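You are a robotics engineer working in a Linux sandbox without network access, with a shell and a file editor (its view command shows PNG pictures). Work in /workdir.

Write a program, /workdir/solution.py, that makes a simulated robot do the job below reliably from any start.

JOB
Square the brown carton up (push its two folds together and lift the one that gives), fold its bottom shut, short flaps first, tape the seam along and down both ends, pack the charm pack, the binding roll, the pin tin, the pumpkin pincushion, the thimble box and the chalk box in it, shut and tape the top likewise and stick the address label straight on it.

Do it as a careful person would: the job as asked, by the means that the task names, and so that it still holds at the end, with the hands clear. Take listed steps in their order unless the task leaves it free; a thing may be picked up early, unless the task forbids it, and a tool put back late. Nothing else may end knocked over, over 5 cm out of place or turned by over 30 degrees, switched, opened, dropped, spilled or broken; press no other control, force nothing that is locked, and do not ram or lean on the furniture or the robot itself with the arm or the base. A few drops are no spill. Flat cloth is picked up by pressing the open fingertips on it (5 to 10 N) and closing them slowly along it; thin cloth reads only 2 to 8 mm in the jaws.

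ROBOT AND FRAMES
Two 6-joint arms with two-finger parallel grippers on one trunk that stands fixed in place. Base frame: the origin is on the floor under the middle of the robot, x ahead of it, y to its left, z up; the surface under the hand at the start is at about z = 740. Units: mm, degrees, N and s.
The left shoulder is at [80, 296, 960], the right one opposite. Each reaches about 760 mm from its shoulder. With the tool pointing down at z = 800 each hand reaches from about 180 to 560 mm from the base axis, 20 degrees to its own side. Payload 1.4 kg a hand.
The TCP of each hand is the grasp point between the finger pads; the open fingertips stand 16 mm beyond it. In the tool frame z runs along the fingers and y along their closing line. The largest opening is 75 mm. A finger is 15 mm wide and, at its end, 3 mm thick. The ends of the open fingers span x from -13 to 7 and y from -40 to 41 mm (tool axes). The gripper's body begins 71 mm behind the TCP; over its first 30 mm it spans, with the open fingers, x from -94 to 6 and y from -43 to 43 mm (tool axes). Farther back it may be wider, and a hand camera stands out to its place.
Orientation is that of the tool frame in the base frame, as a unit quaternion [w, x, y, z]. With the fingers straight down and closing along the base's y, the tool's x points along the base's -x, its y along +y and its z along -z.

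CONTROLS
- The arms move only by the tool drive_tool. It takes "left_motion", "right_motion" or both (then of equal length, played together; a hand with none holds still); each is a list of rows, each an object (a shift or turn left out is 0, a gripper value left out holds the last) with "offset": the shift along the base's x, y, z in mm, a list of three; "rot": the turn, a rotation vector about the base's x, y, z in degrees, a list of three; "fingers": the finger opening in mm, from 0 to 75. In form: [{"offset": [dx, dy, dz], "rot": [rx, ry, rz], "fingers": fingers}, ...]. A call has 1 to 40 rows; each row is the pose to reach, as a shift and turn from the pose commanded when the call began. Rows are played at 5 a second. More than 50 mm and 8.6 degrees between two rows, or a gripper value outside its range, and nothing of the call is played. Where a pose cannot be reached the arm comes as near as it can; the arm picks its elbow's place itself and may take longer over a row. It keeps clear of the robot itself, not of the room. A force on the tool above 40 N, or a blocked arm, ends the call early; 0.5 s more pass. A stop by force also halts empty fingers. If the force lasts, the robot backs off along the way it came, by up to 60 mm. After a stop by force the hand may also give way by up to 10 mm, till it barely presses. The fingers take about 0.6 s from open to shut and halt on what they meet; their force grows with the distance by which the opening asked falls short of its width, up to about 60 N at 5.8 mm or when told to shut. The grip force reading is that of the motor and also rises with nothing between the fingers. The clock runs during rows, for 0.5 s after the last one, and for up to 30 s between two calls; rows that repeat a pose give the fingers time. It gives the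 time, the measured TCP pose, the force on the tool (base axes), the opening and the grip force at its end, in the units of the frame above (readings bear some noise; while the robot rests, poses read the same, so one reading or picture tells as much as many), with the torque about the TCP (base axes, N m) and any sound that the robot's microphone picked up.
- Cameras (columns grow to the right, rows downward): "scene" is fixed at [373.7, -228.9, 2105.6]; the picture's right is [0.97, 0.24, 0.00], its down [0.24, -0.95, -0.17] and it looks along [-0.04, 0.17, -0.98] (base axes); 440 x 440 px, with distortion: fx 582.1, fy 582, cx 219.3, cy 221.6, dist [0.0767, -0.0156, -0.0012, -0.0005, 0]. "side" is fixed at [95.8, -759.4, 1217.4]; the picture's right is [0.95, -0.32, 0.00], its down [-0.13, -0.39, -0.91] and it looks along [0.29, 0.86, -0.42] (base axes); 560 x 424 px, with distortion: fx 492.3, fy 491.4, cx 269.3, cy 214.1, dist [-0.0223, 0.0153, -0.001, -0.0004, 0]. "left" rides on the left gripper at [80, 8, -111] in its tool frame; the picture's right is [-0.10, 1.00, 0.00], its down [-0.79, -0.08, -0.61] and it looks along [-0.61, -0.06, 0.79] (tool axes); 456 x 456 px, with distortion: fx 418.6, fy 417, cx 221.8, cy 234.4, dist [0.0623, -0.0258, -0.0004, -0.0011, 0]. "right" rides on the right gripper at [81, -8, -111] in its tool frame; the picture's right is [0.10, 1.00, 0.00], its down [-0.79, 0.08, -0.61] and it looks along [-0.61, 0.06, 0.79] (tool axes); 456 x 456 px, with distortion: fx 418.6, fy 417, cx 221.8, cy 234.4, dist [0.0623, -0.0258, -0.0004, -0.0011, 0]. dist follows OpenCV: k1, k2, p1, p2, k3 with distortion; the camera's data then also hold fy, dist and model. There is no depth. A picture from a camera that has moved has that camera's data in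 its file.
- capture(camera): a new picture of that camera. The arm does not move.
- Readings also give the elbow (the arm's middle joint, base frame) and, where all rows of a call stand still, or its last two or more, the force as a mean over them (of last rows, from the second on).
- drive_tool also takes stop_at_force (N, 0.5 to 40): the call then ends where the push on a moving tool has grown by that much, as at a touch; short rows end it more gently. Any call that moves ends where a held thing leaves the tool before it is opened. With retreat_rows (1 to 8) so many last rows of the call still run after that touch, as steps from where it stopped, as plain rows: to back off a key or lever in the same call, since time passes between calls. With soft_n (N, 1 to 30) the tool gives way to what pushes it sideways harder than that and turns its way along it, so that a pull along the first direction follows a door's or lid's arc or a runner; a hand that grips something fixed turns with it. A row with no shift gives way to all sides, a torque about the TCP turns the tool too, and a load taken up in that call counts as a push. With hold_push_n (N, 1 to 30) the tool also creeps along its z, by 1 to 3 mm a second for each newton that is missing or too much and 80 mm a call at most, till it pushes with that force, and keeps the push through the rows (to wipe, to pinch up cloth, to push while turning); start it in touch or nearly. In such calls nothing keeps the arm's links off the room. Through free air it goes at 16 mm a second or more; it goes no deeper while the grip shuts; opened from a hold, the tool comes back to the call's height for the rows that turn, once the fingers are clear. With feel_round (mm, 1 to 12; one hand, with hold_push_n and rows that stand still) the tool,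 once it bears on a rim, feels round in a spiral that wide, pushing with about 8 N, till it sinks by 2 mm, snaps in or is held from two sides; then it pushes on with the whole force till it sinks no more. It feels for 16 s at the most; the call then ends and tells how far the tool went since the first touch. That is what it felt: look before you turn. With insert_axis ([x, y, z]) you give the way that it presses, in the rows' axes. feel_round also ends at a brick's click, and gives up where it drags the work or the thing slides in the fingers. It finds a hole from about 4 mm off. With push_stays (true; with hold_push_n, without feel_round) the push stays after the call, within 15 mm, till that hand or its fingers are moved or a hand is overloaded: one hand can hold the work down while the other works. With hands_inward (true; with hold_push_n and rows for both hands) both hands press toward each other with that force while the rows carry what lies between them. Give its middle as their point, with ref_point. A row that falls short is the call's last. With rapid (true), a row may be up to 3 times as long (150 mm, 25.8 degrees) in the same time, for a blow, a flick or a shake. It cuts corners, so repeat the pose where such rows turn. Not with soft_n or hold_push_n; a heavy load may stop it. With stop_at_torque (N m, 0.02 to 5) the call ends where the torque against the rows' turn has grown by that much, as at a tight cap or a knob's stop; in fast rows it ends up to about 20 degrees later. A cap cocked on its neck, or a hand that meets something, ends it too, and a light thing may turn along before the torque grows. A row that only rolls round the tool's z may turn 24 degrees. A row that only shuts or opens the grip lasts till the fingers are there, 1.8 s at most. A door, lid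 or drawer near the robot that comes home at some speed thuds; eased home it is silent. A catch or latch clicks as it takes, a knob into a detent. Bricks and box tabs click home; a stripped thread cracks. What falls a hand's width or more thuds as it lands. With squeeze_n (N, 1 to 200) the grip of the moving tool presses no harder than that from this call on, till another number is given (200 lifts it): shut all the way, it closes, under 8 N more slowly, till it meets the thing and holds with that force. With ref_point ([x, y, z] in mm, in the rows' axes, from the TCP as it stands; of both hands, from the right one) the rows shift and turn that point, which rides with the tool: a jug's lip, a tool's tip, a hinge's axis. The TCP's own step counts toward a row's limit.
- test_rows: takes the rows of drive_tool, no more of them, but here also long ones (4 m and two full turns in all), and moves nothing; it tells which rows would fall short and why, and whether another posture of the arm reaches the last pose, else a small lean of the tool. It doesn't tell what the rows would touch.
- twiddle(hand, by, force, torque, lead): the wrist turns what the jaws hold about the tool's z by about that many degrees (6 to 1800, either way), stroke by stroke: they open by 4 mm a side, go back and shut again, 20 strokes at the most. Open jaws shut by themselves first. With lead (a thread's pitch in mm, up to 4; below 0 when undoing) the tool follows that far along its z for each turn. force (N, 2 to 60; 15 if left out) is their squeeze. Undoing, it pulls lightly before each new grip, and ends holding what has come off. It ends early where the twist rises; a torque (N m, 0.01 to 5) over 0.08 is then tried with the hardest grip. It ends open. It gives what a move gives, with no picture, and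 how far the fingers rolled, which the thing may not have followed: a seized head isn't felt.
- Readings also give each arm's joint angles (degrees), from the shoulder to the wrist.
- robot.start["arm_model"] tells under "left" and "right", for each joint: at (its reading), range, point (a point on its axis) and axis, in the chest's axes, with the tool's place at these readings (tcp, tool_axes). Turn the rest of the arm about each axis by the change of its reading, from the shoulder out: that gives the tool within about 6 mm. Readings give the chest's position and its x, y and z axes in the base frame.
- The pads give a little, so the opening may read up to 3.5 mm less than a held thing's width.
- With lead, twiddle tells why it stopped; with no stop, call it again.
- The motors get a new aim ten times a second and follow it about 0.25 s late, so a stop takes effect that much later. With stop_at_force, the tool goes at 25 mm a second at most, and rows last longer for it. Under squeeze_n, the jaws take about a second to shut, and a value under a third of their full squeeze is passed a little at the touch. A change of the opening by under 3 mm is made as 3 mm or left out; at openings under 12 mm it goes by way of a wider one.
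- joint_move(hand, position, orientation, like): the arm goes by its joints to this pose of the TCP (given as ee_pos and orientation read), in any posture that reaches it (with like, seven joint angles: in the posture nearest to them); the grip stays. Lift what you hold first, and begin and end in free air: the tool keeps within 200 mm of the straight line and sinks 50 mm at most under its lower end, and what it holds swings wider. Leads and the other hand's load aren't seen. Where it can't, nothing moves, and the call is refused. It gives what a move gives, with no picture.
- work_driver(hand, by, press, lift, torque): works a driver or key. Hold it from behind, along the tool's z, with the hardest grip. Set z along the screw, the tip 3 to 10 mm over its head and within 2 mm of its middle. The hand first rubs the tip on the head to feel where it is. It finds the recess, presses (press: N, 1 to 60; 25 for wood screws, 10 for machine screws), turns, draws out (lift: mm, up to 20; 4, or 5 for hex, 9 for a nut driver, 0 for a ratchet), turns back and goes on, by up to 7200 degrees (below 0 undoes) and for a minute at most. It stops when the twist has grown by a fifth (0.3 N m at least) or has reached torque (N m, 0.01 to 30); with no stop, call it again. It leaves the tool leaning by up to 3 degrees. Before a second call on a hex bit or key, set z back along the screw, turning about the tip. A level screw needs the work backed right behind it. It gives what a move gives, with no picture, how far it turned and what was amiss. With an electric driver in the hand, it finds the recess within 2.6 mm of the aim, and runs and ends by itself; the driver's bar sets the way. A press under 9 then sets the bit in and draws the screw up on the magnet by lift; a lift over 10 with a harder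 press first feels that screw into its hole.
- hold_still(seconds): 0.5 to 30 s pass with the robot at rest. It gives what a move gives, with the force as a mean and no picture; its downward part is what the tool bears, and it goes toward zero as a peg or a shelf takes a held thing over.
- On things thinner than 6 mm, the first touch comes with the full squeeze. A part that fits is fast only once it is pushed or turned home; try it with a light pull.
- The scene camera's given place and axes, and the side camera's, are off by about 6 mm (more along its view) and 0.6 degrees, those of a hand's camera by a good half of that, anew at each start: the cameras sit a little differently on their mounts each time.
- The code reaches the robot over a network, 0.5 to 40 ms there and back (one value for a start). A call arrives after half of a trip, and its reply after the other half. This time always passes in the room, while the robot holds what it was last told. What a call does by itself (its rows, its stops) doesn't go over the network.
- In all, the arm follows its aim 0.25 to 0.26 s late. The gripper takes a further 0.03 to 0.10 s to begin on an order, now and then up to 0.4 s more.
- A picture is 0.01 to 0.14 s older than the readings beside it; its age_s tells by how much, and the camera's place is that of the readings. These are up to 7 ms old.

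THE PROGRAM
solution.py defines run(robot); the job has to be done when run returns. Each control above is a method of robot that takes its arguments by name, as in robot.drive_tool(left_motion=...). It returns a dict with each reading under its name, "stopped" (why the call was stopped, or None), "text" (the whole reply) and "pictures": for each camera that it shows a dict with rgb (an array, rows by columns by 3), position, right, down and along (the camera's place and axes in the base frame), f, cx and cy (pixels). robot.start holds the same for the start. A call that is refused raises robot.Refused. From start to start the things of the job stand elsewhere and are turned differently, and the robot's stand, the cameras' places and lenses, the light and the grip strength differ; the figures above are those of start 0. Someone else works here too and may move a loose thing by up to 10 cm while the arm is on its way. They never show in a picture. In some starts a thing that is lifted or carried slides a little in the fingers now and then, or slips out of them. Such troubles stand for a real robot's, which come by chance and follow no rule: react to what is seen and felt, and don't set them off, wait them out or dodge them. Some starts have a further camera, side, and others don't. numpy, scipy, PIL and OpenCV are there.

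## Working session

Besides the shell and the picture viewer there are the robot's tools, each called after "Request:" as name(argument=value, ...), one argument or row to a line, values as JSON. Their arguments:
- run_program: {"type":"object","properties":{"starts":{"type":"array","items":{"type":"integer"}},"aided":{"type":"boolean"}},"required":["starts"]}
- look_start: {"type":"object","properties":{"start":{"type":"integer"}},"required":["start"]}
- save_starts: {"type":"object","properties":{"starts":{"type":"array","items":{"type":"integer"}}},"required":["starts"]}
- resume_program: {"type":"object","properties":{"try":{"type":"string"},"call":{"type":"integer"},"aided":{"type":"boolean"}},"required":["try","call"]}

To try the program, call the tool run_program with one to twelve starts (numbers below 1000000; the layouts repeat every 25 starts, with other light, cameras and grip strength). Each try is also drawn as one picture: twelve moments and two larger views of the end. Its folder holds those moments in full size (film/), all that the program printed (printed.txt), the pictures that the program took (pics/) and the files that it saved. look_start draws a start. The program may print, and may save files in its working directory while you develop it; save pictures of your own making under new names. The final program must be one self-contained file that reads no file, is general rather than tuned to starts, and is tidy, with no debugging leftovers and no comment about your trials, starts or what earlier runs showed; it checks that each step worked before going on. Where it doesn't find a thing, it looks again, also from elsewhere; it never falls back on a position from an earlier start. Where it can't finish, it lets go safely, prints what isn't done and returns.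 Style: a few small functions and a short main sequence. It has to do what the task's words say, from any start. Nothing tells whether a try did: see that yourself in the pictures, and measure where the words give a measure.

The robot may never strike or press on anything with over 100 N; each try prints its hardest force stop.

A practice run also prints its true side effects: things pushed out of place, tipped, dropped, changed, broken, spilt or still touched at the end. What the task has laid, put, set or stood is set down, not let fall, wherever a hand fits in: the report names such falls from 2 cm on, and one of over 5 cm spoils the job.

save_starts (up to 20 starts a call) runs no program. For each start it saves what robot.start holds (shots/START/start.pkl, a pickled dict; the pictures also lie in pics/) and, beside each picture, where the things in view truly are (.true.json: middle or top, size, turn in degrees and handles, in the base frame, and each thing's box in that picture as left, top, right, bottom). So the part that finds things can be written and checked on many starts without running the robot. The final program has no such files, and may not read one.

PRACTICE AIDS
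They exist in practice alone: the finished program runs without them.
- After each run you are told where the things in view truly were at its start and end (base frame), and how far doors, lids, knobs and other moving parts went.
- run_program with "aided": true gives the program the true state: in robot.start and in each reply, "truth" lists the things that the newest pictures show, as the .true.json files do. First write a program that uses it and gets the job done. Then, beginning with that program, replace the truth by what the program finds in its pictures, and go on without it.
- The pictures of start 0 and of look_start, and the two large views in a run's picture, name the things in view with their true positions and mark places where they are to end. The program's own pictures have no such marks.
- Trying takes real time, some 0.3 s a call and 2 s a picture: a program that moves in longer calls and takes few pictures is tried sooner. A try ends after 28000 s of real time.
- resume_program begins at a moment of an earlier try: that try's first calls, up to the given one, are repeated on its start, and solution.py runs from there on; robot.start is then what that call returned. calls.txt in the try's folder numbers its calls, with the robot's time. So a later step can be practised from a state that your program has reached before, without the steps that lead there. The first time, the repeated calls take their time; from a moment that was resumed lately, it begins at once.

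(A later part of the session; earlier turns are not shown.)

```bash
cd /workdir && cat src/tape.py src/things.py
```

```text
# ---------------------------------------------------------------- taping

TAPING = Pose((-52, -17, 30), axes(vec(sin(10), 0, -cos(10)), X))  # the grasp of the gun, with the camera over its roll
ROLLER = vec(141, -50, 29)


def heard(g, sound):
    return re.search(rf"\b{sound}\b", g.reply["text"]) is not None


def turn_gun(g):
    """Lays the gun down beside the work spot, turned so that the right hand can grasp it for taping."""
    def slack(frame):
        yield g.right.margin(frame * TAPING) - 3
        yield apart(bulk("gun", frame), work_space(g))
        yield from reaching(g, "right", "gun", frame, TAPING)

    def rate(frame):
        yield 14 - np.dot(gun.gap(frame), (1 / 40, 1 / 60))
        yield from slack(frame)
        yield 50 * on_table(g, frame * vec((-50, 0, 0), (30, 70, 0), (30, -60, 0))) - 30
        yield apart(bulk("gun", frame), g.blocks("gun")) - 8
        yield best(ways, lambda way: itertools.chain(way[:1], reaching(g, way[1], "gun", frame, way[2])))[1]

    for _ in range(3):
        gun = g.frames["gun"] or locate(g, "gun")
        if min(slack(gun)) > -3:
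            return
        ways = list(takes(g, "gun", gun))
        frames = [upright(gun.p + (x, y, 0), yaw) for x in range(-160, 121, 20) for y in range(-140, 101, 20) for yaw in range(0, 121, 8)]
        frame, rating = best(frames, rate)
        log("rest", np.round(frame.p - gun.p)[:2], heading(frame.R[:, 0]), rating)
        check(rating > -3, "there is no room to turn the gun")
        shift(g, "gun", [frame])
    raise Failed("the gun cannot be grasped for taping")


def rolling(rim, along, height, turn):
    """The right hand with the gun's roller over the seam; a positive turn lets the handle trail. Either way it points a little to the near side."""
    past_elbow = np.clip(heading(rim.inv() * shoulder("left")) - 88, 0, 12)
    R = rotmat(np.interp(turn, (-54, 0, 42), (past_elbow, 0, -5)) * Z) @ rotmat(turn * X) @ np.column_stack([-Z, -Y, -X])
    return rim * Pose((0, along, height), R) * Pose(-ROLLER) * TAPING


def roll(g, stations, ahead=0, down=0, speed=40):
    """Takes the roller through some stations with a push, which the left hand backs along the seam; tells whether tape came off."""
    arm, rim = g.right, g.carton.rim
    push, poses = vec(0, ahead, -down), [rolling(rim, *station) for station in stations]
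    pushes = dict(right=rim.R @ push, left=g.left.push * Z - 0.7 * ahead * rim.R[:, 1])
    target, ripped = poses[-1] * arm.point, False
    for _ in range(4):
        g.move(speed=speed, spin=25, push=pushes, right=poses, left=g.left.goal)
        ripped, miss = ripped or heard(g, "rip"), (target - arm.pose * arm.point) @ rim.R
        log("roll", stations[-1], np.round(-miss), np.round(arm.force @ rim.R))
        check(norm(miss) < 28, "the roller has left its way")
        if norm(miss[push == 0]) < 4.5:
            break
        poses = [arm.goal + rim.R @ (0.9 * miss * (push == 0))]
    return ripped


def bear_down(g, force):
    """Holds the carton to the table with the left hand, pressing lightly at first to feel that it is there."""
    for push in (max(6, -g.left.push[2]), force):
        g.move(push=dict(left=-push * Z), left=g.left.goal)
        check(norm(g.left.lag) < 16, "the left hand finds no hold on the carton")


def lift_off(g):
    """Takes the left hand off the carton, parting the fingers first so that their tips come free of the card."""
    g.move(left=g.left.goal)
    g.grip(left=36)
    g.move(left=g.left.goal + g.carton.rim.R @ (0, 32, 28))
    park(g, "left")


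def hold_seam(g):
    """Presses both long flaps shut with the left hand, a fingertip on each."""
    def pose(height, lean=50):
        return tip(g.carton.rim * vec(0, 40, height), g.carton.leaning(-88, lean))

    ajar = min(g.carton.flaps[::2]) < 70
    travel(g, "left", pose(75), 75)
    for height, width in ((40, 58), (26, 36), (13, 28), (5, 28)):
        g.lead("left", [pose(height)], near=5)
        state(g, "seam %.0f" % norm(g.left.push))
        check(height > 20 or not ajar or norm(g.left.push) > 2, "the fingers have missed the flaps")
        g.grip(left=width)
    g.move(push=dict(left=g.left.push - 3 * Z), left=max((pose(5, lean) for lean in range(32, 45, 3)), key=lambda steep: min(0, g.left.margin(steep))))
    bear_down(g, 17)
    state(g, "seam held", True)
    believe(g, g.carton.but(flaps=(90,) * 4), g.carton.but(flaps=(52, 87) * 2))


def hold_aside(g):
    """Holds the carton down on the far side of the seam, clear of the gun's way over its left end."""
    rim, blocks = g.carton.rim, g.things["carton"]
    way = [arm_balls(g.right, rolling(rim, *station), 22) for station in ((60, 14, -54), (115, 14, -54), (113, -45, -54), (120, -45, -35))]
    way = [np.concatenate(column) for column in zip(*way)]
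    options = [tip(rim * vec(46, 62, 3), R) for R in attitudes("left", rim.p, range(20, 66, 9), range(-90, 16, 15)) if sticks(R, Z)]

    def rate(pose):
        yield g.left.margin(pose * Pose(-25 * Z) + 10 * Z) + 5
        yield joints("left", pose)[0][2] - 60  # a bent elbow stays clear of the gun's handle
        yield room(g.left, pose, 0, (), blocks)
        yield between([column[16:] for column in arm_balls(g.left, pose, 0)], way)

    pose, rating = best(options, rate)
    log("aside", pose.R[:, 2] @ rim.R * 10, rating)
    travel(g, "left", pose * Pose(-25 * Z) + 10 * Z, 0)
    g.move(speed=50, left=pose)
    bear_down(g, 12)


def lay_tape(g):
    """Rolls tape up the right end of the carton, along the seam and down the left end, and cuts it; tells whether all of it stuck."""
    travel(g, "right", rolling(g.carton.rim, -140, -20, 42))
    roll(g, [(-122, -42, 42)], speed=60)
    stuck = [roll(g, [(-116, -43, 42), (-116, -41, 42), (-116, -11, 42)], ahead=6.5, speed=20)]
    state(g, "wall", True)
    believe(g, g.carton.but(rim=g.carton.rim * Pose(-g.right.lag @ g.carton.rim.R * Y / 2)), *g.doubts)
    roll(g, [(-119, -10, 42), (-118, 10, 35), (-105, 19, 20), (-90, 17, 5)])
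    stuck.append(roll(g, [(-86, 13, 5), (-58, 13, 5)], ahead=1, down=7, speed=30))
    state(g, "mid", True)
    lift_off(g)
    roll(g, [(10, 13, -10), (50, 14, -54)], down=7, speed=30)
    hold_aside(g)
    stuck.append(roll(g, [(92, 14, -54)], down=7))
    state(g, "end", True)
    roll(g, [(98, 16, -54), (113, 16, -54), (122, 10, -54)])
    roll(g, [(123, -10, -54)])
    stuck.append(roll(g, [(115, -10, -54), (115, -12, -54), (115, -43, -54)], ahead=-7, speed=20))
    state(g, "down", True)
    for turn in (-45, -35, -25, -15):
        g.move(spin=25, push=dict(right=g.right.push), right=rolling(g.carton.rim, 115, -44, turn))
        if heard(g, "snap"):
            break
    roll(g, [(117, -44, turn), (140, -44, turn)])
    state(g, "taped %s" % stuck, True)
    lift_off(g)
    return all(stuck)


def tape(g):
    """Tapes the folded flaps at the rim shut, and lays the gun down where it was taken from."""
    bring_back(g)
    turn_gun(g)
    pick(g, "gun", lambda frame: ("right", TAPING))
    g.right.point = TAPING.inv() * ROLLER
    track(g, g.carton, hands=["left"], skew=1)
    hold_seam(g)
    stuck = lay_tape(g)
    g.right.point = FINGERTIPS
    put(g, "right", g.frames["gun"])
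    flaps = track(g, g.carton, *g.doubts, skew=1).flaps
    check(stuck and min(flaps) > 75, "the tape does not hold")


# ---------------------------------------------------------------- the things on the table

RED = like((1.1, 0.1, 0), (0.62, 0.3, 9))
SLATE = like((0.11, 0.3, -0.8), (0.13, 0.22, 1.0))
WHITE = like((0.17, 0.17, 0.65), (0.17, 0.25, 0.7))
PALETTE = dict(table=(0, 0.02, -0.1), teal=(-0.36, 0.06, -0.1), green=(0, -0.45, -0.3), grey=(0.12, 0.23, -0.1),
               white=(0.19, 0.13, 0.5), tan=(0.28, -0.14, 0), purple=(0.46, 0.58, -0.8), pink=(0.5, 0.11, 0),
               orange=(0.66, -0.46, -0.2), red=(1.15, 0.14, -0.9))
REACH = np.any([np.linalg.norm((GRID - shoulder(hand))[..., :2], axis=2) < 800 for hand in SIDE], axis=0)
ROUND = np.array([(cos(a), sin(a), z) for z in (-1, 1) for a in range(0, 360, 30)])
SQUARE = np.tile(CUBE, (3, 1))
PLUMP = np.array([(r * cos(a), r * sin(a), z) for r, z in ((0.65, -1), (1, -0.5), (1, 0.25), (0.6, 0.85)) for a in range(0, 360, 30)])
GOODS = {  # form, size, and the percentages of its colours
    "pumpkin pincushion": (PLUMP, (51, 51, 32), dict(orange=92, green=4, tan=4)),
    "chalk box": (CUBE, (66, 42, 20), dict(white=54, pink=23, red=23)),
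    "thimble box": (CUBE, (36, 36, 32), dict(purple=40, white=38, grey=14, table=8)),
    "binding roll": (ROUND, (52, 52, 38), dict(green=44, tan=40, table=13, white=3)),
    "charm pack": (CUBE, (55, 55, 24), dict(tan=48, grey=31, white=21)),
    "pin tin": (ROUND, (50, 50, 21), dict(white=48, table=21, grey=19, teal=12))}


def placed(numbers):
    """The frame on the table at an x, a y and a yaw."""
    return upright((*numbers[:2], TABLE), numbers[2])


def part(form, centre, size):
    return form * np.array(size) / 2 + centre


def rigid(*parts):
    """The shape of a thing that is made of these convex parts."""
    return lambda numbers: placed(numbers) * np.array(parts)


FLAT = rigid(part(CUBE, (0, 70, 3), (242, 200, 6)), part(CUBE, (0, -70, 10), (242, 200, 5)), part(CUBE, (0, 0, 4), (234, 338, 6)))
GUN = rigid(part(SQUARE, (-90.5, -17, 29), (127, 22, 30)), part(ROUND, (34, 10, 54), (72, 72, 2)))
LABEL = rigid(part(CUBE, (0, 0, 75), (90, 56, 0.4)))
BULK = dict(  # the centres and sizes of the blocks that each thing fills
    carton=[((0, 0, 6), (242, 340, 12))],
    gun=[((-90, -17, 29), (128, 24, 30)), ((34, 10, 29), (108, 80, 58)), ((34, 10, 29), (80, 108, 58)), ((117, -22, 28), (76, 82, 56))],
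    label=[((37.5, 0, 38), (118, 120, 76)), ((0, 0, 75), (100, 66, 12))],
    **{name: [(size[2] / 2 * Z, size)] for name, (_, size, _) in GOODS.items()})


def bulk(name, frame):
    return [Block(frame * Pose(centre), size) for centre, size in BULK[name]]


def note(g, name, frame):
    g.frames[name], g.things[name] = frame, bulk(name, frame)
    return frame


def solids(blocks):
    return [block.corners for block in blocks]


def filled(colours):
    """The tone of anything but bare table, with each edge halfway up its blur."""
    apart = np.linalg.norm((colours - np.float32((0, 0.01, -0.1))) / np.float32((0.085, 0.16, 1.6)), axis=2)
    tones = np.clip(2.5 * (apart / np.maximum(1, 0.42 * cv2.dilate(apart, disc(3))) - 1), -1, 1)
    return cv2.morphologyEx(tones, cv2.MORPH_CLOSE, disc(2))


def card(colours):
    """The tone of brown card, from its dark inside to its grey sheen."""
    warmth = colours[..., 0] + 0.45 * colours[..., 1]
    return np.min([3 - np.abs(warmth - 0.32) / 0.06, 2.6 - 20 * colours[..., 1] - 5 * colours[..., 2].clip(0.2, None) + 1], axis=0).clip(-1, 1)


def likeness(views, mix, height, radius, hidden):
    """For each place on the table, how well the colours round it match a mix, up to 1."""
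    shares = 1e-3
    for view in views:
        colours = view.sample(view.colours, GRID + height * Z).reshape(-1, 3)
        nearest = cdist(colours, list(PALETTE.values()), "sqeuclidean", w=(1, 1, 0.02)).argmin(1).reshape(GRID.shape[:2])
        shares = shares + np.eye(len(PALETTE))[nearest] * view.shows(GRID + height * Z, hidden)[..., None]
    shares = np.abs(cv2.filter2D(shares, -1, disc(radius // 4)))
    return np.sqrt(shares / shares.sum(2, keepdims=True)) @ np.sqrt([mix.get(colour, 0) / 100 for colour in PALETTE])


def ever(views, tone):
    """The places on the table that some picture shows in a tone."""
    return np.any([view.sample(view.free & (tone(view.colours) > 0), GRID) > 0.5 for view in views], axis=0)


def patches(places):
    """The connected patches of a map, less its specks, the largest first."""
    count, numbers = cv2.connectedComponents(cv2.morphologyEx(np.uint8(places), cv2.MORPH_OPEN, disc(2)))
    return sorted((numbers == number for number in range(1, count)), key=np.sum, reverse=True)


def map_clutter(g, views, bare):
    """Notes whatever else stands on the table; what is large and white is a leaning board."""
    g.things["clutter"], g.things["boards"], white = [], [], ever(views, WHITE)
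    seen = np.any([view.shows(GRID, solids(g.blocks() + BODY[2:3]), 4) > 0.99 for view in views], axis=0)
    for lump in patches(seen & ~bare & (clearance(g, g.blocks()) > 10)):
        board = white[lump].sum() > 500 + 0.5 * lump.sum()
        foot = patches(lump & (np.cumsum(lump, 0) < 8))[0] if board else lump
        centre, size, yaw = cv2.minAreaRect(np.float32(GRID[foot][:, :2]))
        if board:
            face = placed((*centre, wrap(yaw + 90 * np.argmin(size), 180))) * Pose(-min(size) / 2 * X, rotmat(30 * Y))
            g.things["boards"].append(Block(face * Pose((31, 0, 150)), (64, max(size) + 6, 310)))
        else:
            g.things["clutter"].append(Block(placed((*centre, yaw)) + 20 * Z, (*size, 40)))


def find(g, views, name, tone, shape, height, yaws, within=True, least=0.2):
    """The x, y and yaw of a thing, or None if the pictures do not show it."""
    hidden = solids(g.blocks(name, "clutter"))
    numbers, rating = spot(views, tone, shape, height, yaws, hidden, g.table & REACH & within)
    for spread, grain in ((10, 1.2), (4, 0.6)):
        numbers, contrast = fit(views, tone, shape, numbers, spread * vec(1, 1, 1.5 * (len(yaws) > 1)), hidden, grain)
    log(name, numbers, "%.2f %.2f" % (rating, contrast))
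    return numbers if rating > least and contrast > 0.15 else None


def find_flat(g, views):
    """The frame of the flat carton, with y toward the fold where its short panel lies on top."""
    numbers = find(g, views, "carton", card, FLAT, 8, range(-90, 90, 6))
    if numbers is not None:
        slots = placed(numbers) * np.array([[(x, y + d, 10) for x in (-105, -85, -65, 65, 85, 105) for y in (30, -30)] for d in range(-7, 8)])
        darkness = 0
        for view in views:
            light = view.sample(view.colours[..., 2], slots)
            darkness += (np.median(light, 0) - light.min(0)) * (view.shows(slots, ()).min(0) > 0.99)
        return note(g, "carton", placed(numbers + 180 * Z * darkness.reshape(-1, 2).sum(0).argmax()))


def find_gun(g, views):
    """The frame of the tape gun, with x from its handle to its roller."""
    numbers = find(g, views, "gun", RED, GUN, 48, range(0, 360, 8))
    if numbers is not None:
        return note(g, "gun", placed(numbers))


def find_label(g, views):
    """The frame under the label, with x from its free end onto the feeder."""
    likely = likeness(views, dict(grey=50, white=50), 75, 50, solids(g.blocks("label", "clutter"))) > 0.75
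    numbers = find(g, views, "label", WHITE, LABEL, 75, range(0, 180, 8), likely, 0.45)
    if numbers is not None:
        ends = placed(numbers) * np.array([[(x, y, 75) for x in (70, -70)] for y in range(-50, 51, 10)])
        slate = sum(view.sample(SLATE(view.colours) * view.free, ends).sum(0) for view in views)
        return note(g, "label", placed(numbers + 180 * Z * slate.argmax()))


def find_good(g, views, name):
    """The frame under one of the goods."""
    form, size, mix = GOODS[name]
    likely = likeness(views, mix, 16, 26, solids(g.blocks(*GOODS, "clutter"))) * (g.table & REACH)
    yaws = range(0, 180, 10) if form is CUBE else (0,)
    numbers = find(g, views, name, filled, rigid(part(form, size[2] / 2 * Z, size)), size[2] / 2, yaws, likely > max(0.85, likely.max() - 0.03))
    if numbers is not None:
        return note(g, name, placed(numbers))


FINDERS = dict(carton=find_flat, gun=find_gun, label=find_label, **{name: functools.partial(find_good, name=name) for name in GOODS})


def take_stock(g, views):
    """Maps the table and notes the frames of all things, with None for those that the pictures do not show."""
    bare = ever(views, lambda colours: -filled(colours))
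    wide = np.uint8(sum(patch for patch in patches(bare) if patch.sum() > 500))
    g.table = cv2.fillConvexPoly(wide, cv2.convexHull(cv2.findNonZero(wide)), 1)
    g.frames = {name: finder(g, views) for name, finder in FINDERS.items()}
    map_clutter(g, views, bare)


def locate(g, name):
    """Looks for a thing where it was last seen, then from other sides and all over the table; gives its frame."""
    brink = GRID[g.table > 0][:, 0].min()
    last = np.mean(solids(g.things[name]), (0, 1)) if name in g.things else vec(brink + 200, 0, TABLE)
    nearer, views = min(SIDE, key=lambda hand: norm(last - shoulder(hand))), []
    for point, turn in [(last, 0), (last, 40), *((vec(brink + 200, y, TABLE), 0) for y in (200, -100, -450))]:
        views += look(g, point, SIDE if views or name == "carton" else [nearer], turn)
        frame = FINDERS[name](g, views)
        if frame is not None:
            return frame
    raise Failed(f"the {name} is not to be seen")


def notice_moves(g, views):
    """Finds the loose things anew where the pictures show bare table in their place."""
    for name in ("gun", "label", *GOODS):
        if name in g.things and g.frames[name] and not packed(g, name):
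            block, hidden = g.things[name][0], solids(g.blocks(name, "clutter"))
            points = block.pose * (0.5 * ROUND * block.half)[None]
            if sum((view.shows(points, hidden) * view.sample(filled(view.colours), points)).mean() for view in views) < -0.3:
                log("MOVED", name)
                g.frames[name] = FINDERS[name](g, views)


def on_table(g, points):
    i, j = np.int32((points - GRID[0, 0])[:, :2].T / 4 + 0.5)
    return g.table[i.clip(0, len(GRID) - 1), j.clip(0, GRID.shape[1] - 1)].all()


def clearance(g, blocks, brink=0):
    """For each place, the mm to the nearest block, or to so far beyond the table's edge."""
    free = cv2.dilate(g.table, disc(brink // 4))
    for solid in solids(blocks):
        cv2.fillConvexPoly(free, cv2.convexHull(np.int32((solid - GRID[0, 0])[:, 1::-1] / 4 + 0.5)), 0)
    return 4 * cv2.distanceTransform(free, cv2.DIST_L2, 5)


def away(point):
    """For each place, the mm along the table to a point."""
    return np.linalg.norm(GRID[..., :2] - point[:2], axis=2)


def bare_place(g, hand):
    """Brings a hand over a place where it sees nothing on the table; gives its pose with the fingertips down there."""
    for _ in range(4):
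        handy = np.minimum(clearance(g, g.blocks()), 60) - np.abs(away(shoulder(hand)) - 390) / 6 - np.abs(GRID[..., 1]) / 20
        place = GRID.reshape(-1, 3)[handy.argmax()]
        pose, _ = best((tip(place, R) for R in attitudes(hand, place, (10, 25, 40))), lambda p: [room(g.arms[hand], p, 0, g.blocks())])
        travel(g, hand, pose * Pose(-75 * Z))
        log("bare", place, "%.2f" % ever([View(g, hand)], filled)[away(place) < 32].mean())
        if ever([View(g, hand)], filled)[away(place) < 32].mean() < 0.06:
            return pose
        g.things["clutter"].append(Block(Pose(place), (80, 80, 80)))
    raise Failed("there is no bare place on the table")


def touch_table(g, hand):
    """Sets a hand's fingertips on the table; gives the arm and its joint angles there."""
    arm, pose = g.arms[hand], bare_place(g, hand)
    g.grip(**{hand: 0})
    g.move(**{hand: pose + 20 * Z})
    hanging = arm.lag[2]
    for depth in range(-10, 40, 5):
        g.move(speed=25, **{hand: pose + -depth * Z})
        if arm.lag[2] < hanging - 12:
            touch = arm, arm.q
            g.move(**{hand: pose + 100 * Z})
            travel(g, hand, PARK[hand], 75)
            return touch
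    raise Failed(f"the {hand} hand does not feel the table")


def get_ready(g):
    """Calibrates the arms and the cameras, and finds the things."""
    views = survey(g)
    pairs = matches(views)
    calibrate(g, views, pairs)
    take_stock(g, views)
    g.play({hand: [(PARK[hand], 0 * Z)] for hand in SIDE})
    calibrate(g, views, pairs, [touch_table(g, hand) for hand in SIDE])
    take_stock(g, views)
    for name in ("gun", "label"):
        if not g.frames[name]:
            locate(g, name)
```

```bash
cd /workdir && cat src/sight.py; cat mk; cat exp/go; cat tryat.py; cat dry.py; cat sm; cat lg
```

```text
# ---------------------------------------------------------------- pictures

def disc(radius):
    return cv2.getStructuringElement(cv2.MORPH_ELLIPSE, (2 * radius + 1,) * 2)


class View:
    """A picture, with where its camera and the arms stood."""

    def __init__(self, g, name):
        if name in SIDE:
            g.wait(0.5)
        picture = g.robot.capture(camera=name)["pictures"][name]
        self.name, self.rgb = name, np.asarray(picture["rgb"], np.uint8)
        self.lens = np.array([[picture["f"], 0, picture["cx"]], [0, picture.get("fy", picture["f"]), picture["cy"]], [0, 0, 1]])
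        self.dist = np.array(picture.get("dist", np.zeros(5)), float)
        axes_given = Rotation.from_matrix(np.column_stack([picture[k] for k in ("right", "down", "along")]))
        self.mount = (g.arms[name].read.inv() if name in SIDE else Pose()) * Pose(picture["position"], axes_given.as_matrix())
        self.stood = {hand: (arm.q, arm.width) for hand, arm in g.arms.items()}
        self.place(g)
        self.mask(g)

    def place(self, g):
        """Puts the camera where it truly is."""
        arm = g.arms.get(self.name)
        carrier, errors = (arm.true(self.stood[arm.name][0]), arm.errors[9:]) if arm else (Pose(), g.errors)
        self.pose = carrier * Pose(self.mount.p + errors[:3], rotmat(errors[3:]) @ self.mount.R)

    def mask(self, g):
        """Marks the pixels that the robot leaves in sight and that have the table behind them."""
        free = np.ones(self.rgb.shape[:2], np.uint8)
        if g.table is not None:
            rays = (self.rays(np.dstack(np.indices(free.shape)[::-1])) @ self.pose.R.T).reshape(*free.shape, 3)
            ground = self.pose.p + rays * (TABLE - self.pose.p[2]) / np.minimum(rays[..., 2:], -0.01)
            free = cv2.remap(cv2.erode(g.table, disc(3)), np.float32((ground - GRID[0, 0])[..., 1::-1] / 4), None, cv2.INTER_NEAREST)
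        for hand, (q, width) in self.stood.items():
            points, radii = arm_balls(g.arms[hand], g.arms[hand].true(q), width)
            for pixel, radius, depth in zip(self.pixels(points), radii, (points - self.pose.p) @ self.pose.R[:, 2]):
                if depth > radius + 25:
                    spare = 4 if hand == self.name else 15
                    cv2.circle(free, pixel.astype(int), int(self.lens[0, 0] * (radius + spare) / depth), 0, -1)
        self.free = free > 0
        if self.name in SIDE:
            self.free[int(0.84 * len(free)):] = False

    def pixels(self, points):
        p = (np.asarray(points, float) - self.pose.p) @ self.pose.R
        xy = np.clip(p[..., :2] / np.maximum(p[..., 2:], 1), -20, 20)
        r = np.minimum((xy * xy).sum(-1, keepdims=True), 1)
        k1, k2, p1, p2, k3 = self.dist
        xy = xy * (1 + r * (k1 + r * (k2 + r * k3)) + 2 * xy @ vec([p2], [p1])) + r * vec(p2, p1)
        return xy * self.lens.diagonal()[:2] + self.lens[:2, 2]

    def rays(self, pixels):
        """Directions through pixels, in the camera's axes."""
        xy = cv2.undistortPoints(np.asarray(pixels, float).reshape(-1, 1, 2), self.lens, self.dist).reshape(-1, 2)
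        rays = np.column_stack([xy, np.ones(len(xy))])
        return rays / np.linalg.norm(rays, axis=1, keepdims=True)

    def colours(self):
        """For each pixel the logarithms of red and of blue over green, and of brightness, less those of the table."""
        light = np.log(cv2.GaussianBlur(self.rgb.astype(np.float32), (0, 0), 0.6) + 2)
        colours = np.dstack([light[..., ::2] - light[..., 1:2], light[..., 1]])
        table = vec(-0.13, -0.34, 4.6)
        green = colours[(np.abs(colours - table) < (0.1, 0.15, 0.9)).all(2)]
        return colours - np.float32(np.median(green, 0) if len(green) > 2000 else table)

    def outline(self, solids, spare=0):
        """The pixels that convex solids cover, and so many more round them."""
        covered = np.zeros(self.free.shape, np.uint8)
        for solid in solids:
            cv2.fillConvexPoly(covered, cv2.convexHull(np.int32(self.pixels(solid) * 16)), 1, shift=4)
        return cv2.dilate(covered, disc(spare)) > 0

    def sample(self, image, points):
        """What an image laid over this picture holds at a grid of points."""
        return cv2.remap(image.astype(np.float32), self.pixels(points).astype(np.float32), None, cv2.INTER_LINEAR)

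    def shows(self, points, hidden, spare=1):
        """Which of a grid of points are in sight past the robot and some solids."""
        return self.sample(self.free & ~self.outline(hidden, spare), points)


def look(g, point, hands=SIDE, turn=0, distance=380):
    """Pictures of a point from above and from the hands, each from its own side or from so many degrees further round."""
    views = []
    for hand in [hand for hand in hands if norm(point - shoulder(hand)) < 820]:
        arm, surroundings = g.arms[hand], (g.blocks(), (), partner(g, hand))
        lens, sight = vec(80, 0, -111), vec(-sin(30), 0, cos(30))
        wanted = rotmat((heading(point - shoulder(hand)) + turn - 12 * SIDE[hand]) * Z) @ vec(cos(48), 0, -sin(48))

        def rate(pose):
            nearer = distance - norm(pose * lens - point)
            yield 25 - 16 * norm(pose.R @ sight - wanted) - nearer / 15 - norm(joints(hand, pose)[0] - arm.motors) / 40
            yield room(arm, pose, 75, *surroundings)

        options = [Pose(point - R @ (far * sight + lens), R) for far in range(distance, 280, -50) for R in attitudes(hand, point, range(20, 96, 15))]
        travel(g, hand, best(options, rate)[0], None if len(arm.held) else 75)
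        views.append(View(g, hand))
        arm.idle = True
    views.insert(0, View(g, "scene"))
    notice_moves(g, views)
    return views


def like(sample, tolerances):
    """A tone: it rates colours from 1 near a sample down to -1 beyond the tolerances."""
    return lambda colours: np.clip(2.5 * (1 - np.linalg.norm((colours - np.float32(sample)) / np.float32(tolerances), axis=2)), -1, 1)


GRID = np.dstack([*np.mgrid[100:1000:4.0, -900:500:4.0], np.full((225, 350), TABLE)])  # the table's plane


def spot(views, tone, shape, height, yaws, hidden=(), within=True):
    """Where on the table a shape stands out best in a tone, as x, y and yaw, and how well, up to 1."""
    total, count = -0.3, 0.3
    for view in views:
        shown = view.shows(GRID + height * Z, hidden)
        total, count = total + shown * tone(view.sample(view.colours, GRID + height * Z)), count + shown
    ratings = []
    for yaw in yaws:
        stamp = np.zeros((111, 111), np.float32)
        for solid in shape((0, 0, yaw)):
            cv2.fillConvexPoly(stamp, cv2.convexHull(np.int32(solid[:, 1::-1] / 4 + 55.5)), 1)
        ring = cv2.dilate(stamp, disc(4)) - cv2.dilate(stamp, disc(1))
        ratings.append(np.where(within, cv2.filter2D(total / count, -1, stamp / stamp.sum() - ring / ring.sum()) / 2, -1))
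    k, i, j = np.unravel_index(np.argmax(ratings), np.shape(ratings))
    return vec(*GRID[i, j, :2], yaws[k]), ratings[k][i, j]


class Pane:
    """The part of a picture round some solids, as a tone at an even scale."""

    def __init__(self, view, tone, solids, hidden, margin, grain):
        points = np.concatenate(solids)
        size = max(100, (points.mean(0) - view.pose.p) @ view.pose.R[:, 2]) / view.lens[0, 0]
        pixels, end = view.pixels(points), np.array(view.free.shape[::-1])
        self.low = np.clip(pixels.min(0) - margin / size, 0, end - 4).astype(int)
        high = np.clip(pixels.max(0) + margin / size, self.low + 4, end).astype(int)
        self.view, self.zoom = view, size / grain
        tones = (tone(view.colours) * (view.free & ~view.outline(hidden, 1)))[self.low[1]:high[1], self.low[0]:high[0]]
        self.tones = cv2.resize(np.float32(tones), None, fx=self.zoom, fy=self.zoom)

    def cover(self, solids):
        covered = np.zeros(self.tones.shape, np.uint8)
        for corners in np.int32(((self.view.pixels(solids) - self.low + 0.5) * self.zoom - 0.5) * 16):
            cv2.fillConvexPoly(covered, cv2.convexHull(corners), 1, shift=4)
        return covered

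    def score(self, solids):
        covered = self.cover(solids)
        return cv2.mean(self.tones, covered)[0] * cv2.countNonZero(covered)

    def sides(self, solids):
        """The sum and the count of the tones seen just inside an outline, and of those just outside it."""
        covered = self.cover(solids)
        bands = [self.tones[band] for band in (covered > cv2.erode(covered, disc(5)), covered < cv2.dilate(covered, disc(5)))]
        return np.array([(band.sum(), np.count_nonzero(band)) for band in bands])


def fit(views, tone, shape, start, spread, hidden=(), grain=1.0):
    """The numbers near start with which a shape's outline best covers a tone, and its contrast there, up to 1."""
    start, spread = np.array(start, float), np.array(spread, float)
    panes = [Pane(view, tone, shape(start), hidden, 25 + 3 * spread[0], grain) for view in views]
    panes = sorted(panes, key=lambda pane: -pane.sides(shape(start))[1, 1] / max(pane.zoom, 1))[:4]
    rng, middle, scatter = np.random.default_rng(0), np.zeros(len(start)), np.eye(len(start))
    for _ in range(10 + 3 * np.count_nonzero(spread)):
        steps = rng.multivariate_normal(0 * middle, scatter, 24)
        scores = [sum(pane.score(solids) for pane in panes) - 5 * x @ x for x in middle + steps for solids in [shape(start + x * spread)]]
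        steps = steps[np.argsort(scores)[-6:]]
        middle, scatter = middle + steps.mean(0), 0.6 * scatter + 0.4 * steps.T @ steps / 6
    numbers = start + middle * spread
    sums, counts = sum(pane.sides(shape(numbers)) for pane in panes).T
    return numbers, sums / (counts + 50) @ (0.5, -0.5)


# ---------------------------------------------------------------- calibration

SURVEY = {
    "left": ((-25, 0, 135, 70, 40, 5), (10, 30, 85, 80, 35, 25), (30, -25, 150, 10, 75, 95), (20, 10, 80, 65, 80, 80),
             (40, -20, 105, 75, 100, 25), (25, 5, 130, -15, 90, -100), (45, -10, 150, -10, 125, -95), (25, 30, 60, 80, 95, -90)),
    "right": ((0, 30, 95, 75, 40, 40), (-25, -5, 135, 35, 35, 65), (10, -15, 125, 30, 100, 95), (50, -25, 110, 75, 95, 60),
              (30, 20, 115, 15, 145, -80), (20, 0, 145, -20, 130, -95), (30, -20, 130, 30, 85, -80), (-20, 25, 60, 70, 75, -100))}


def features(view):
    """Rays to the distinct spots of a picture, and their descriptors."""
    grey = cv2.cvtColor(view.rgb, cv2.COLOR_RGB2GRAY)
    sift = cv2.SIFT_create(contrastThreshold=0.012 * grey.mean() / 100)
    spots, codes = sift.detectAndCompute(grey, view.free.astype(np.uint8))
    if len(spots) < 3:
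        return np.tile(Z, (3, 1)), np.zeros((3, 128))
    return view.rays(np.array([s.pt for s in spots]) - 0.25), np.sqrt(codes / codes.sum(1, keepdims=True))


def matches(views):
    """For each spot seen in two pictures, the numbers of both and its ray in each."""
    found = []
    for (i, (rays, codes)), (j, (others, theirs)) in itertools.combinations(enumerate(map(features, views)), 2):
        apart = cdist(codes, theirs)
        nearest, (first, second) = apart.argmin(1), np.sort(apart, 1)[:, :2].T
        good = np.flatnonzero((first < np.minimum(0.75 * second, 0.5)) & (apart.argmin(0)[nearest] == np.arange(len(codes))))
        found += [((i, j), (rays[k], others[nearest[k]])) for k in good if len(good) >= 4]
    if len(found) < 50:
        raise Failed("the cameras show too little to calibrate the arms")
    return [np.array(column) for column in zip(*found)]


def calibrate(g, views, pairs, touches=()):
    """Finds the errors of arms and cameras that make matching rays meet and put the touches on the table."""
    numbers, rays = pairs
    spread = np.array(([0.7] * 3 + [3] * 3 + [15] * 3 + [3] * 3 + [0.3] * 3) * 2 + [6] * 3 + [0.5] * 3)

    def misses(errors):
        g.left.errors, g.right.errors, g.errors = np.split(errors, [15, 30])
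        for view in views:
            view.place(g)
        p, R = (np.array(a)[numbers] for a in zip(*((v.pose.p, v.pose.R) for v in views)))
        d = np.einsum("nkij,nkj->nki", R, rays)
        normals = np.cross(p[:, 1:] - p[:, :1], d)
        heights = [lowest(arm.true(q), 0) - TABLE for arm, q in touches]
        return np.append(420 * (normals[:, 0] * d[:, 1]).sum(1) / np.linalg.norm(normals, axis=(1, 2)), heights)

    errors = np.concatenate([g.left.errors, g.right.errors, g.errors])
    for scale in (2, 1, 1) if touches else (40, 40, 20, 20, 10, 10, 5, 5, 3, 2, 2, 1, 1):
        miss = misses(errors)
        slopes = np.column_stack([(misses(errors + step) - miss) / 0.01 for step in 0.01 * np.eye(36)])
        weights = np.where(np.arange(len(miss)) < len(rays), (scale + miss ** 2 / scale) ** -2, 1)
        errors = errors - np.linalg.solve(slopes.T * weights @ slopes + np.diag(spread ** -2), slopes.T * weights @ miss + errors / spread ** 2)
    agreeing = (np.abs(misses(errors)) < 1).sum()
    for view in views:
        view.mask(g)
    for arm in g.arms.values():
        arm.goal = arm.true(joints(arm.name, arm.aim)[0])
    return agreeing


def survey(g):
    """Pictures from above and from many postures of both arms."""
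    g.play({hand: [(arm.pose + 40 * Z, 0 * Z), (PARK[hand], 0 * Z)] for hand, arm in g.arms.items()}, dict(left=75, right=75))
    views = [View(g, "scene")]
    for postures in zip(*SURVEY.values()):
        g.play({hand: [(forward(hand, q)[0], 0 * Z)] for hand, q in zip(SURVEY, postures)})
        views += [View(g, hand) for hand in SIDE]
    return views
#!/usr/bin/env python3
# mk files... [@run:call]   (dev build);  mk final
import sys,pickle,base64,glob,os,py_compile,re
os.chdir('/workdir')
fs=[a for a in sys.argv[1:] if a[0]!='@' and a!='final']
core=[f'src/{n}.py' for n in 'base plan sight things carton tape goods main'.split() if os.path.exists(f'src/{n}.py')]
if 'final' in sys.argv:
    s=''.join(l for f in core for l in open(f) if not re.match(r'\s*(log|state|side)\(',l))
else: s=''.join(open(f).read() for f in core+['src/dev.py']+fs)
for a in sys.argv[1:]:
    if a[0]=='@':
        r,c,*k=a[1:].split(':'); d=glob.glob(f'runs/{r}*')[0] if '_' not in r else f'runs/{r.replace("_","_start")}'; f=open(d+'/states.bin','rb'); S={}
        try:
            while 1: n,b=pickle.load(f); S[n]=b
        except EOFError: pass
        s+='\nRESUME = (%s, %r)\n'%(c,base64.b64encode(S[int((k or [c])[0])])); print(d)
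open('solution.py','w').write(s); py_compile.compile('solution.py',doraise=True)
#!/bin/bash
# exp/go 'statements' [@RUN_START:CALL]
cd /workdir; cat > exp/cur.py <<F

def run(robot):
    g = Rig(robot)
    try: $1
    except Failed as e: log('FAILED', e); side(g)
    log('END', DEV.n); keep(g)
F
./mk exp/cur.py $2
# python3 tryat.py 'code' RUN_START:CALL ... : dry run from recorded states
src=open('/workdir/dry.py').read(); exec(src[:src.index('def one(s)')])
ims=[]; DEV.last={}
for a in sys.argv[2:]:
    r,n=a.split(':'); g=mock_of(r,int(n)); OUT=[]; bad=''; t0=time.time()
    try: exec(sys.argv[1],globals(),dict(g=g))
    except Exception as e:
        tb=traceback.extract_tb(e.__traceback__)[2:]; bad='%s in %s'%(str(e)[:90],'>'.join(f.name+('' if isinstance(e,Failed) else ':%d'%f.lineno) for f in tb if f.name!='check'))
    print(a,'; '.join(k for k,_ in itertools.groupby(o for _,o in OUT)),bad,'(%.0fs)'%(time.time()-t0)); ims.append(draw(g,a))
montage(ims,4,gamma=1)
# dry run of exp steps on synthetic layouts: python3 dry.py 'code' layouts...
exec(open('/workdir/mock.py').read())
import traceback, multiprocessing
def log(*a):
    if a and not str(a[0]).startswith(('#','  #','roll','chose')): OUT.append((a[-1] if isinstance(a[-1],float) else 99,re.sub(r'\[ +','[',re.sub(r' +',' ',' '.join('%.0f'%x if isinstance(x,float) else str(x) for x in a))).replace('.','')))
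def fit(views,tone,shape,start,spread,hidden=(),grain=1): shape(start); return np.array(start,float),1.
def state(*a,**k): pass
View.mask=lambda v,g:0
_check=check
def check(c,t):
    if not c and ('room' in t or 'no hand' in t): _check(c,t)
def _finder(name,g,views): return note(g,name,g.frames[name])
def holds(*a): return True
Arm.lag=property(lambda s:np.zeros(3))
def notice_moves(*a): pass
FINDERS={n:functools.partial(_finder,n) for n in FINDERS}
if 'make_room' not in globals():
    def make_room(g,f): log('ROOM')
if os.path.exists('dry_extra.py'): exec(open('dry_extra.py').read())
def one(s):
    global OUT,PICS
    OUT=[]; PICS=[]; g,F,m=layout(s); g.frames=F; g.homes=dict(F); m.noisy=1; t0=time.time(); bad=''
    try: exec(sys.argv[1],globals(),dict(g=g,F=F,s=s))
    except Exception as e:
        tb=traceback.extract_tb(e.__traceback__)[2:]; bad='%s in %s'%(str(e)[:90],'>'.join(f.name+('' if isinstance(e,Failed) else ':%d'%f.lineno) for f in tb if f.name!='check')); PICS.append(draw(g,s))
    return s,bad,OUT,(m.t,m.calls,m.shots,time.time()-t0),PICS
ims=[]; said=set(); T=[]; L=[int(a) for a in sys.argv[2:] if a!='v']; line=''
for s,bad,out,t,p in multiprocessing.Pool(2).imap(one,L or range(25)):
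    ims+=p; T.append(t); low=min(out+[(99,'')])
    if 'v' in sys.argv: print(s,'; '.join(k for k,_ in itertools.groupby(o for _,o in out)),bad)
    elif bad: print(s,'FAILED','same' if bad in said else bad,out[-1][1] if out and bad not in said else ''); said.add(bad)
    elif low[0]<1: line+='%d: %s | '%(s,low[1])
print('low:',line); print('max s/calls/pics/cpu',np.max(T,0).astype(int))
if ims: montage(ims[:12],4,gamma=1)
#!/bin/bash
# sm [run]: troubles of each start of the newest run_program call
cd /workdir; N=${1:-$(ls -dt runs/*/ | head -1 | cut -d/ -f2 | cut -d_ -f1)}
for R in runs/${N}_*/; do echo "== ${R:5} $(date -r $R/calls.txt +%H:%M) $(tail -1 $R/calls.txt | cut -d' ' -f1-3) $(tail -1 $R/printed.txt | cut -c1-40)"
[ -f $R/log.txt ] && awk '/^STEP/{s=$2" "$3" "$4} /^ *#[0-9]/{n=$1} /^TROUBLE/{$1="";print "  "s" "n":"$0}' $R/log.txt | cut -c1-130 || grep Trouble $R/printed.txt; done
#!/bin/bash
# lg [from-pattern] [start]: logs of the newest run_program call
cd /workdir; N=$(ls -dt runs/*/ | head -1 | cut -d/ -f2 | cut -d_ -f1)
for R in runs/${N}_*${2:+start$2}/; do echo "== $R"; sed -n "/${1:-.}/,\$p" $R/log.txt | sed 's/\. / /g; s/\.\]/]/g' | cut -c1-220; done
```

```bash
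cd /workdir && cat mock.py | head -80; cat ed.py; cat off.py | head -60; grep -n "" runs/103_start182/log.txt | cut -c1-160 | head -60
```

```text
# kinematic stand-in for the robot: follows the rows exactly, stops at the table
exec(open('/workdir/off.py').read())
class Mock:
    class Refused(Exception): pass
    def __init__(s,n):
        s.start=pickle.load(open(f'/workdir/shots/{n%25}/start.pkl','rb')); s.t=0; s.calls=0; s.shots=0
        s.aim={h:Pose(s.start[h+'_ee_pos'],Rotation.from_quat(np.roll(s.start[h+'_orientation'],-1)).as_matrix()) for h in SIDE}; s.w={h:75. for h in SIDE}
        s.mount={h:s.aim[h].inv()*Pose(p['position'],np.column_stack([p[k] for k in('right','down','along')])) for h in SIDE for p in[s.start['pictures'][h]]}
    def reply(s):
        r=dict(t=s.t,stopped=None,text='t: \nheard: rip, snap' if getattr(s,'noisy',0) else 't:',pictures={}); s.calls+=1
        for h,a in s.aim.items():
            a=a+Z*max(0,TABLE-lowest(DEV.g.arms[h].true(joints(h,a)[0]),0)) if DEV.g else a
            r.update({h+'_ee_pos':a.p,h+'_orientation':np.roll(Rotation.from_matrix(a.R).as_quat(),1),h+'_wrist_force':[0,0,0],h+'_gripper_width':s.w[h]})
        return r
    def drive_tool(s,**k):
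        n={len(k[h+'_motion']) for h in SIDE if h+'_motion' in k}; assert len(n)==1 and 1<=max(n)<=40,n; s.t+=.5+.2*max(n)
        for h in SIDE:
            a=s.aim[h]
            for row in k.get(h+'_motion',[]):
                b=Pose(a.p+row['offset'],rotmat(row['rot'])@a.R); d=b.gap(s.aim[h]); assert d[0]<50 and d[1]<8.6,d
                s.aim[h]=b; s.w[h]=row.get('fingers',s.w[h]); assert 0<=s.w[h]<=75
        return s.reply()
    def joint_move(s,**k): return s.reply()
    def hold_still(s,seconds): s.t+=seconds; return s.reply()
    def capture(s,camera):
        r=dict(text='t:',stopped=None); p=dict(s.start['pictures'][camera]); s.shots+=1
        if camera in SIDE: c=s.aim[camera]*s.mount[camera]; p.update(position=c.p,right=c.R[:,0],down=c.R[:,1],along=c.R[:,2])
        r['pictures']={camera:p}; return r
def layout(s):
    os.makedirs('/tmp/m%d'%os.getpid(),exist_ok=True); os.chdir('/tmp/m%d'%os.getpid()); DEV.g=None; DEV.n=0; m=Mock(s); g=Rig(m); os.chdir('/workdir')
    d=pickle.load(open('v/layouts.pkl','rb'))[s]; e,l=d.pop('edge'); F={n:placed(v) for n,v in d.items()}
    g.table=np.uint8((GRID[...,0]>e)&(GRID[...,1]<l)&(GRID[...,0]<e+700))
    g.things={n:[Block(F[n]*Pose(z[2]/2*Z),z)] for n,(_,z,_) in GOODS.items()}
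    g.things.update(carton=[Block(F['carton']*Pose(6*Z),(242,340,12))],gun=bulk('gun',F['gun']),label=[Block(F['label']*Pose((37.5,0,38)),(118,120,76)),Block(F['label']*Pose(75*Z),(90,56,2))],
      boards=[Block(Pose((e+420,l-490,TABLE),rotmat(30*Y))*Pose((31,0,150)),(64,426,310))],clutter=[Block(Pose((e+204,l-945,TABLE+20)),(290,170,40))])
    g.play({h:[(PARK[h],0*Z)] for h in SIDE}); return g,F,m
def draw(g,tag='',arms=True,r=3.4):
    im=np.full((int(760/r),int(1150/r),3),40,'uint8'); P=lambda p:np.int32((vec(400,860)-np.asarray(p)[...,1::-1])/r)
    cv2.fillConvexPoly(im,cv2.convexHull(P(GRID[g.table>0])),(70,100,70))
    for n,bs in g.things.items():
        for b in bs: cv2.polylines(im,[cv2.convexHull(P(b.corners))],1,dict(boards=(200,200,200),clutter=(150,150,150),gun=(255,60,60),carton=(255,170,60),label=(255,255,255)).get(n,(255,255,0)))
    for h,a in g.arms.items():
        cv2.circle(im,P(shoulder(h)),5,(0,200,255),-1)
        if arms:
            for p,k in zip(*arm_balls(a,a.pose,a.width)): cv2.circle(im,P(p),int(k/r),(0,200,255) if h=='left' else (200,120,255))
    cv2.putText(im,str(tag),(2,14),0,.5,(255,255,255)); return im
def mock_of(r,n):
    g=rig_of(r,n); m=Mock(0); os.makedirs('/tmp/mo',exist_ok=True); DEV.f=open('/tmp/mo/l','w'); DEV.st=open('/tmp/mo/s','wb'); DEV.vf=open('/tmp/mo/v','wb'); DEV.g=None
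    m.aim={h:a.aim for h,a in g.arms.items()}; m.w={h:float(np.clip(a.width,0,75)) for h,a in g.arms.items()}; g.robot=m; m.noisy=1; g.note(m.reply()); return g
def sub(f,a,b):
    f=f if '.' in f else f'src/{f}.py'; s=open(f).read(); assert s.count(a)==1,(f,a,s.count(a)); open(f,'w').write(s.replace(a,b))
def cut(f,a,b,new):
    f=f if '.' in f else f'src/{f}.py'; s=open(f).read(); i=s.index(a); j=s.index(b,i) if b else len(s); open(f,'w').write(s[:i]+new+s[j:])
def add(f,new): open(f'src/{f}.py','a').write(new)
# offline access to the sources and to recorded views
import os,glob,sys
os.chdir('/workdir')
exec(''.join(open(f'src/{n}.py').read() for n in 'base plan sight things carton tape goods main dev'.split() if os.path.exists(f'src/{n}.py')))
def log(*a): pass
def stream(f):
    f=open(f,'rb')
    try:
        while 1: yield pickle.load(f)
    except (EOFError,pickle.UnpicklingError): pass
def rundir(r): return glob.glob(f'runs/{r}*')[0] if '_' not in r else r if r.startswith('runs') else f'runs/{r.replace("_","_start")}'
def views_of(r): return [loads(b) for b in stream(rundir(r)+'/views.bin')]
def rig_of(r,n=None):
    S=dict(stream(rundir(r)+'/states.bin')); arms,rest=loads(zlib.decompress(S[max(S) if n is None else n]))
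    g=Rig.__new__(Rig); g.left,g.right=Arm('left'),Arm('right'); g.arms=dict(left=g.left,right=g.right)
    for h,d in arms.items(): g.arms[h].__dict__.update(d)
    g.__dict__.update(rest); return g
def montage(ims,cols,name='v/a.png',gamma=.7,scale=1):
    H=max(i.shape[0] for i in ims); W=max(i.shape[1] for i in ims); o=[]
    for i in ims:
        if i.ndim==2: i=np.dstack([i]*3)
        z=np.zeros((H,W,3),'uint8'); z[:i.shape[0],:i.shape[1]]=255*(np.clip(i[:,:,::-1],0,255)/255)**gamma; o.append(z)
    while len(o)%cols: o.append(o[0]*0)
    im=np.vstack([np.hstack(o[i:i+cols]) for i in range(0,len(o),cols)])
    cv2.imwrite(name,im if scale==1 else cv2.resize(im,None,fx=scale,fy=scale,interpolation=cv2.INTER_AREA))
def pane_pics(views,tone,solids,hidden=(),size=200,n=4):
    P=sorted([Pane(v,tone,solids,hidden,30,.6) for v in views],key=lambda p:-p.sides(solids)[1,1]/max(p.zoom,1))[:n]; o=[]
    for p in P:
        h,w=p.tones.shape; H=p.low+np.round(vec(w,h)/p.zoom).astype(int)
        a=cv2.resize(p.view.rgb[p.low[1]:H[1],p.low[0]:H[0]],(w,h)); b=np.dstack([np.uint8(127+100*p.tones)]*3); f=size/max(h,w)
        c=cv2.resize(p.cover(solids),None,fx=f,fy=f); e=c>cv2.erode(c,disc(1))
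        for i in(a,b): i=cv2.resize(i,None,fx=f,fy=f,interpolation=cv2.INTER_AREA); i[e]=(255,255,0) ; o.append(i)
    return o
def overlay(v,blocks,size=300,pad=30):
    P=v.pixels(np.concatenate(solids(blocks))); lo=np.clip(P.min(0)-pad*np.ptp(P,axis=0).max()/200,0,None).astype(int); hi=(P.max(0)+pad*np.ptp(P,axis=0).max()/200).astype(int)
    a=v.rgb[lo[1]:hi[1],lo[0]:hi[0]]; f=size/max(a.shape[:2]); a=cv2.resize(a,None,fx=f,fy=f)
    for b in blocks:
        Q=np.int32(((v.pixels(b.corners)-lo+.5)*f-.5)*16); cv2.polylines(a,[cv2.convexHull(Q)],1,(255,255,0),1,cv2.LINE_AA,4)
    return a
1:STEP 0 get_ready
2:carton [329.2 -76. 8.8] 0.88 0.28
3:gun [365. -357.5 16.4] 0.59 0.29
4:label [553.2 231.4 152.6] 0.75 0.48
5:pumpkin pincushion [409. 161.4 0. ] 0.84 0.55
6:chalk box [417.2 303.4 162.8] 0.48 0.31
7:thimble box [273.8 160.1 11.9] 0.61 0.48
8:binding roll [198.7 235.5 0. ] 0.43 0.34
9:charm pack [199.5 139.8 80.7] 0.50 0.37
10:pin tin [327.2 238. 0. ] 0.71 0.30
11:bare [488. 104. 740.] 0.00
12:bare [420. -452. 740.] 0.00
13:carton [333.4 -78.2 9.4] 0.89 0.52
14:gun [370.6 -362.7 15.6] 0.62 0.39
15:label [561. 232.5 153.4] 0.85 0.60
16:pumpkin pincushion [413.4 161. 0. ] 0.84 0.56
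17:chalk box [423.3 305.5 163.1] 0.73 0.55
18:thimble box [276.5 158.8 11.6] 0.61 0.41
19:binding roll [203.4 234.5 0. ] 0.60 0.41
20:charm pack [203.2 136.6 80.7] 0.69 0.33
21:pin tin [329.7 238.4 0. ] 0.64 0.50
22:STEP 75 open_flat
23:carton [334.7 -78.2 8.9] 0.80 0.52
24:squaring [20. -22.] 12.9 -30 3.4
25:shift charm r [412. 252.] -3.2
26:shift bindi r [244. 252.] -2.9
27:binding roll [202.1 235.2 0. ] 0.40 0.30
28:shift bindi r [244. 252.] -4.3
29:drag 75 -7.0
30:TROUBLE the left hand has no room to slide the carton 
31:STEP 92 open_flat
32:carton [334.7 -77.7 8.9] 0.81 0.52
33:squaring [20. -22.] 12.9 -30 3.4
34:shift bindi r [244. 252.] -4.3
35:shift charm r [412. 252.] -3.2
36:drag 2 14.8
37:drag 2 14.8
38:still [0.4 -0.7 0.1] 0.73
39:#112 dragged [-27. 19. -7.] [10. 9. -2.] carton[327 -8 742] y-81 t0 BW=178 LW=2 RW=2
40:carton [357.8 -108.6 -12.9] 0.80 0.53
41:squaring [-3. -1.] 8.9 -30 4.7
42:shift bindi r [244. 252.] -4.3
43:shift charm r [460. 228.] -3.2
44:drag 0 15.0
45:drag 2 14.8
46:still [0.2 -1.2 0.4] 0.77
47:#133 dragged [3. 1. -2.] [-5. -5. -4.] carton[376 -40 742] y-102 t0
48:carton [354.3 -102.9 -2.6] 0.80 0.62
49:squaring [1. 3.] 1.4 -30 3.4
50:shift bindi r [244. 252.] -4.3
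51:shift charm r [412. 252.] -3.2
52:drag 0 15.0
53:drag 2 14.8
54:still [1. -1.2 0. ] 0.76
55:#154 dragged [1. 2. -2.] [-2. 1. -4.] carton[360 -33 742] y-92 t0
56:carton [355.1 -100.7 -4.2] 0.79 0.60
57:squaring [0. 0.] 0.0 -30 9.5
58:shift bindi r [244. 252.] -4.3
59:shift charm r [412. 252.] -3.2
60:still [-0. -2.9 0. ] 0.73
```

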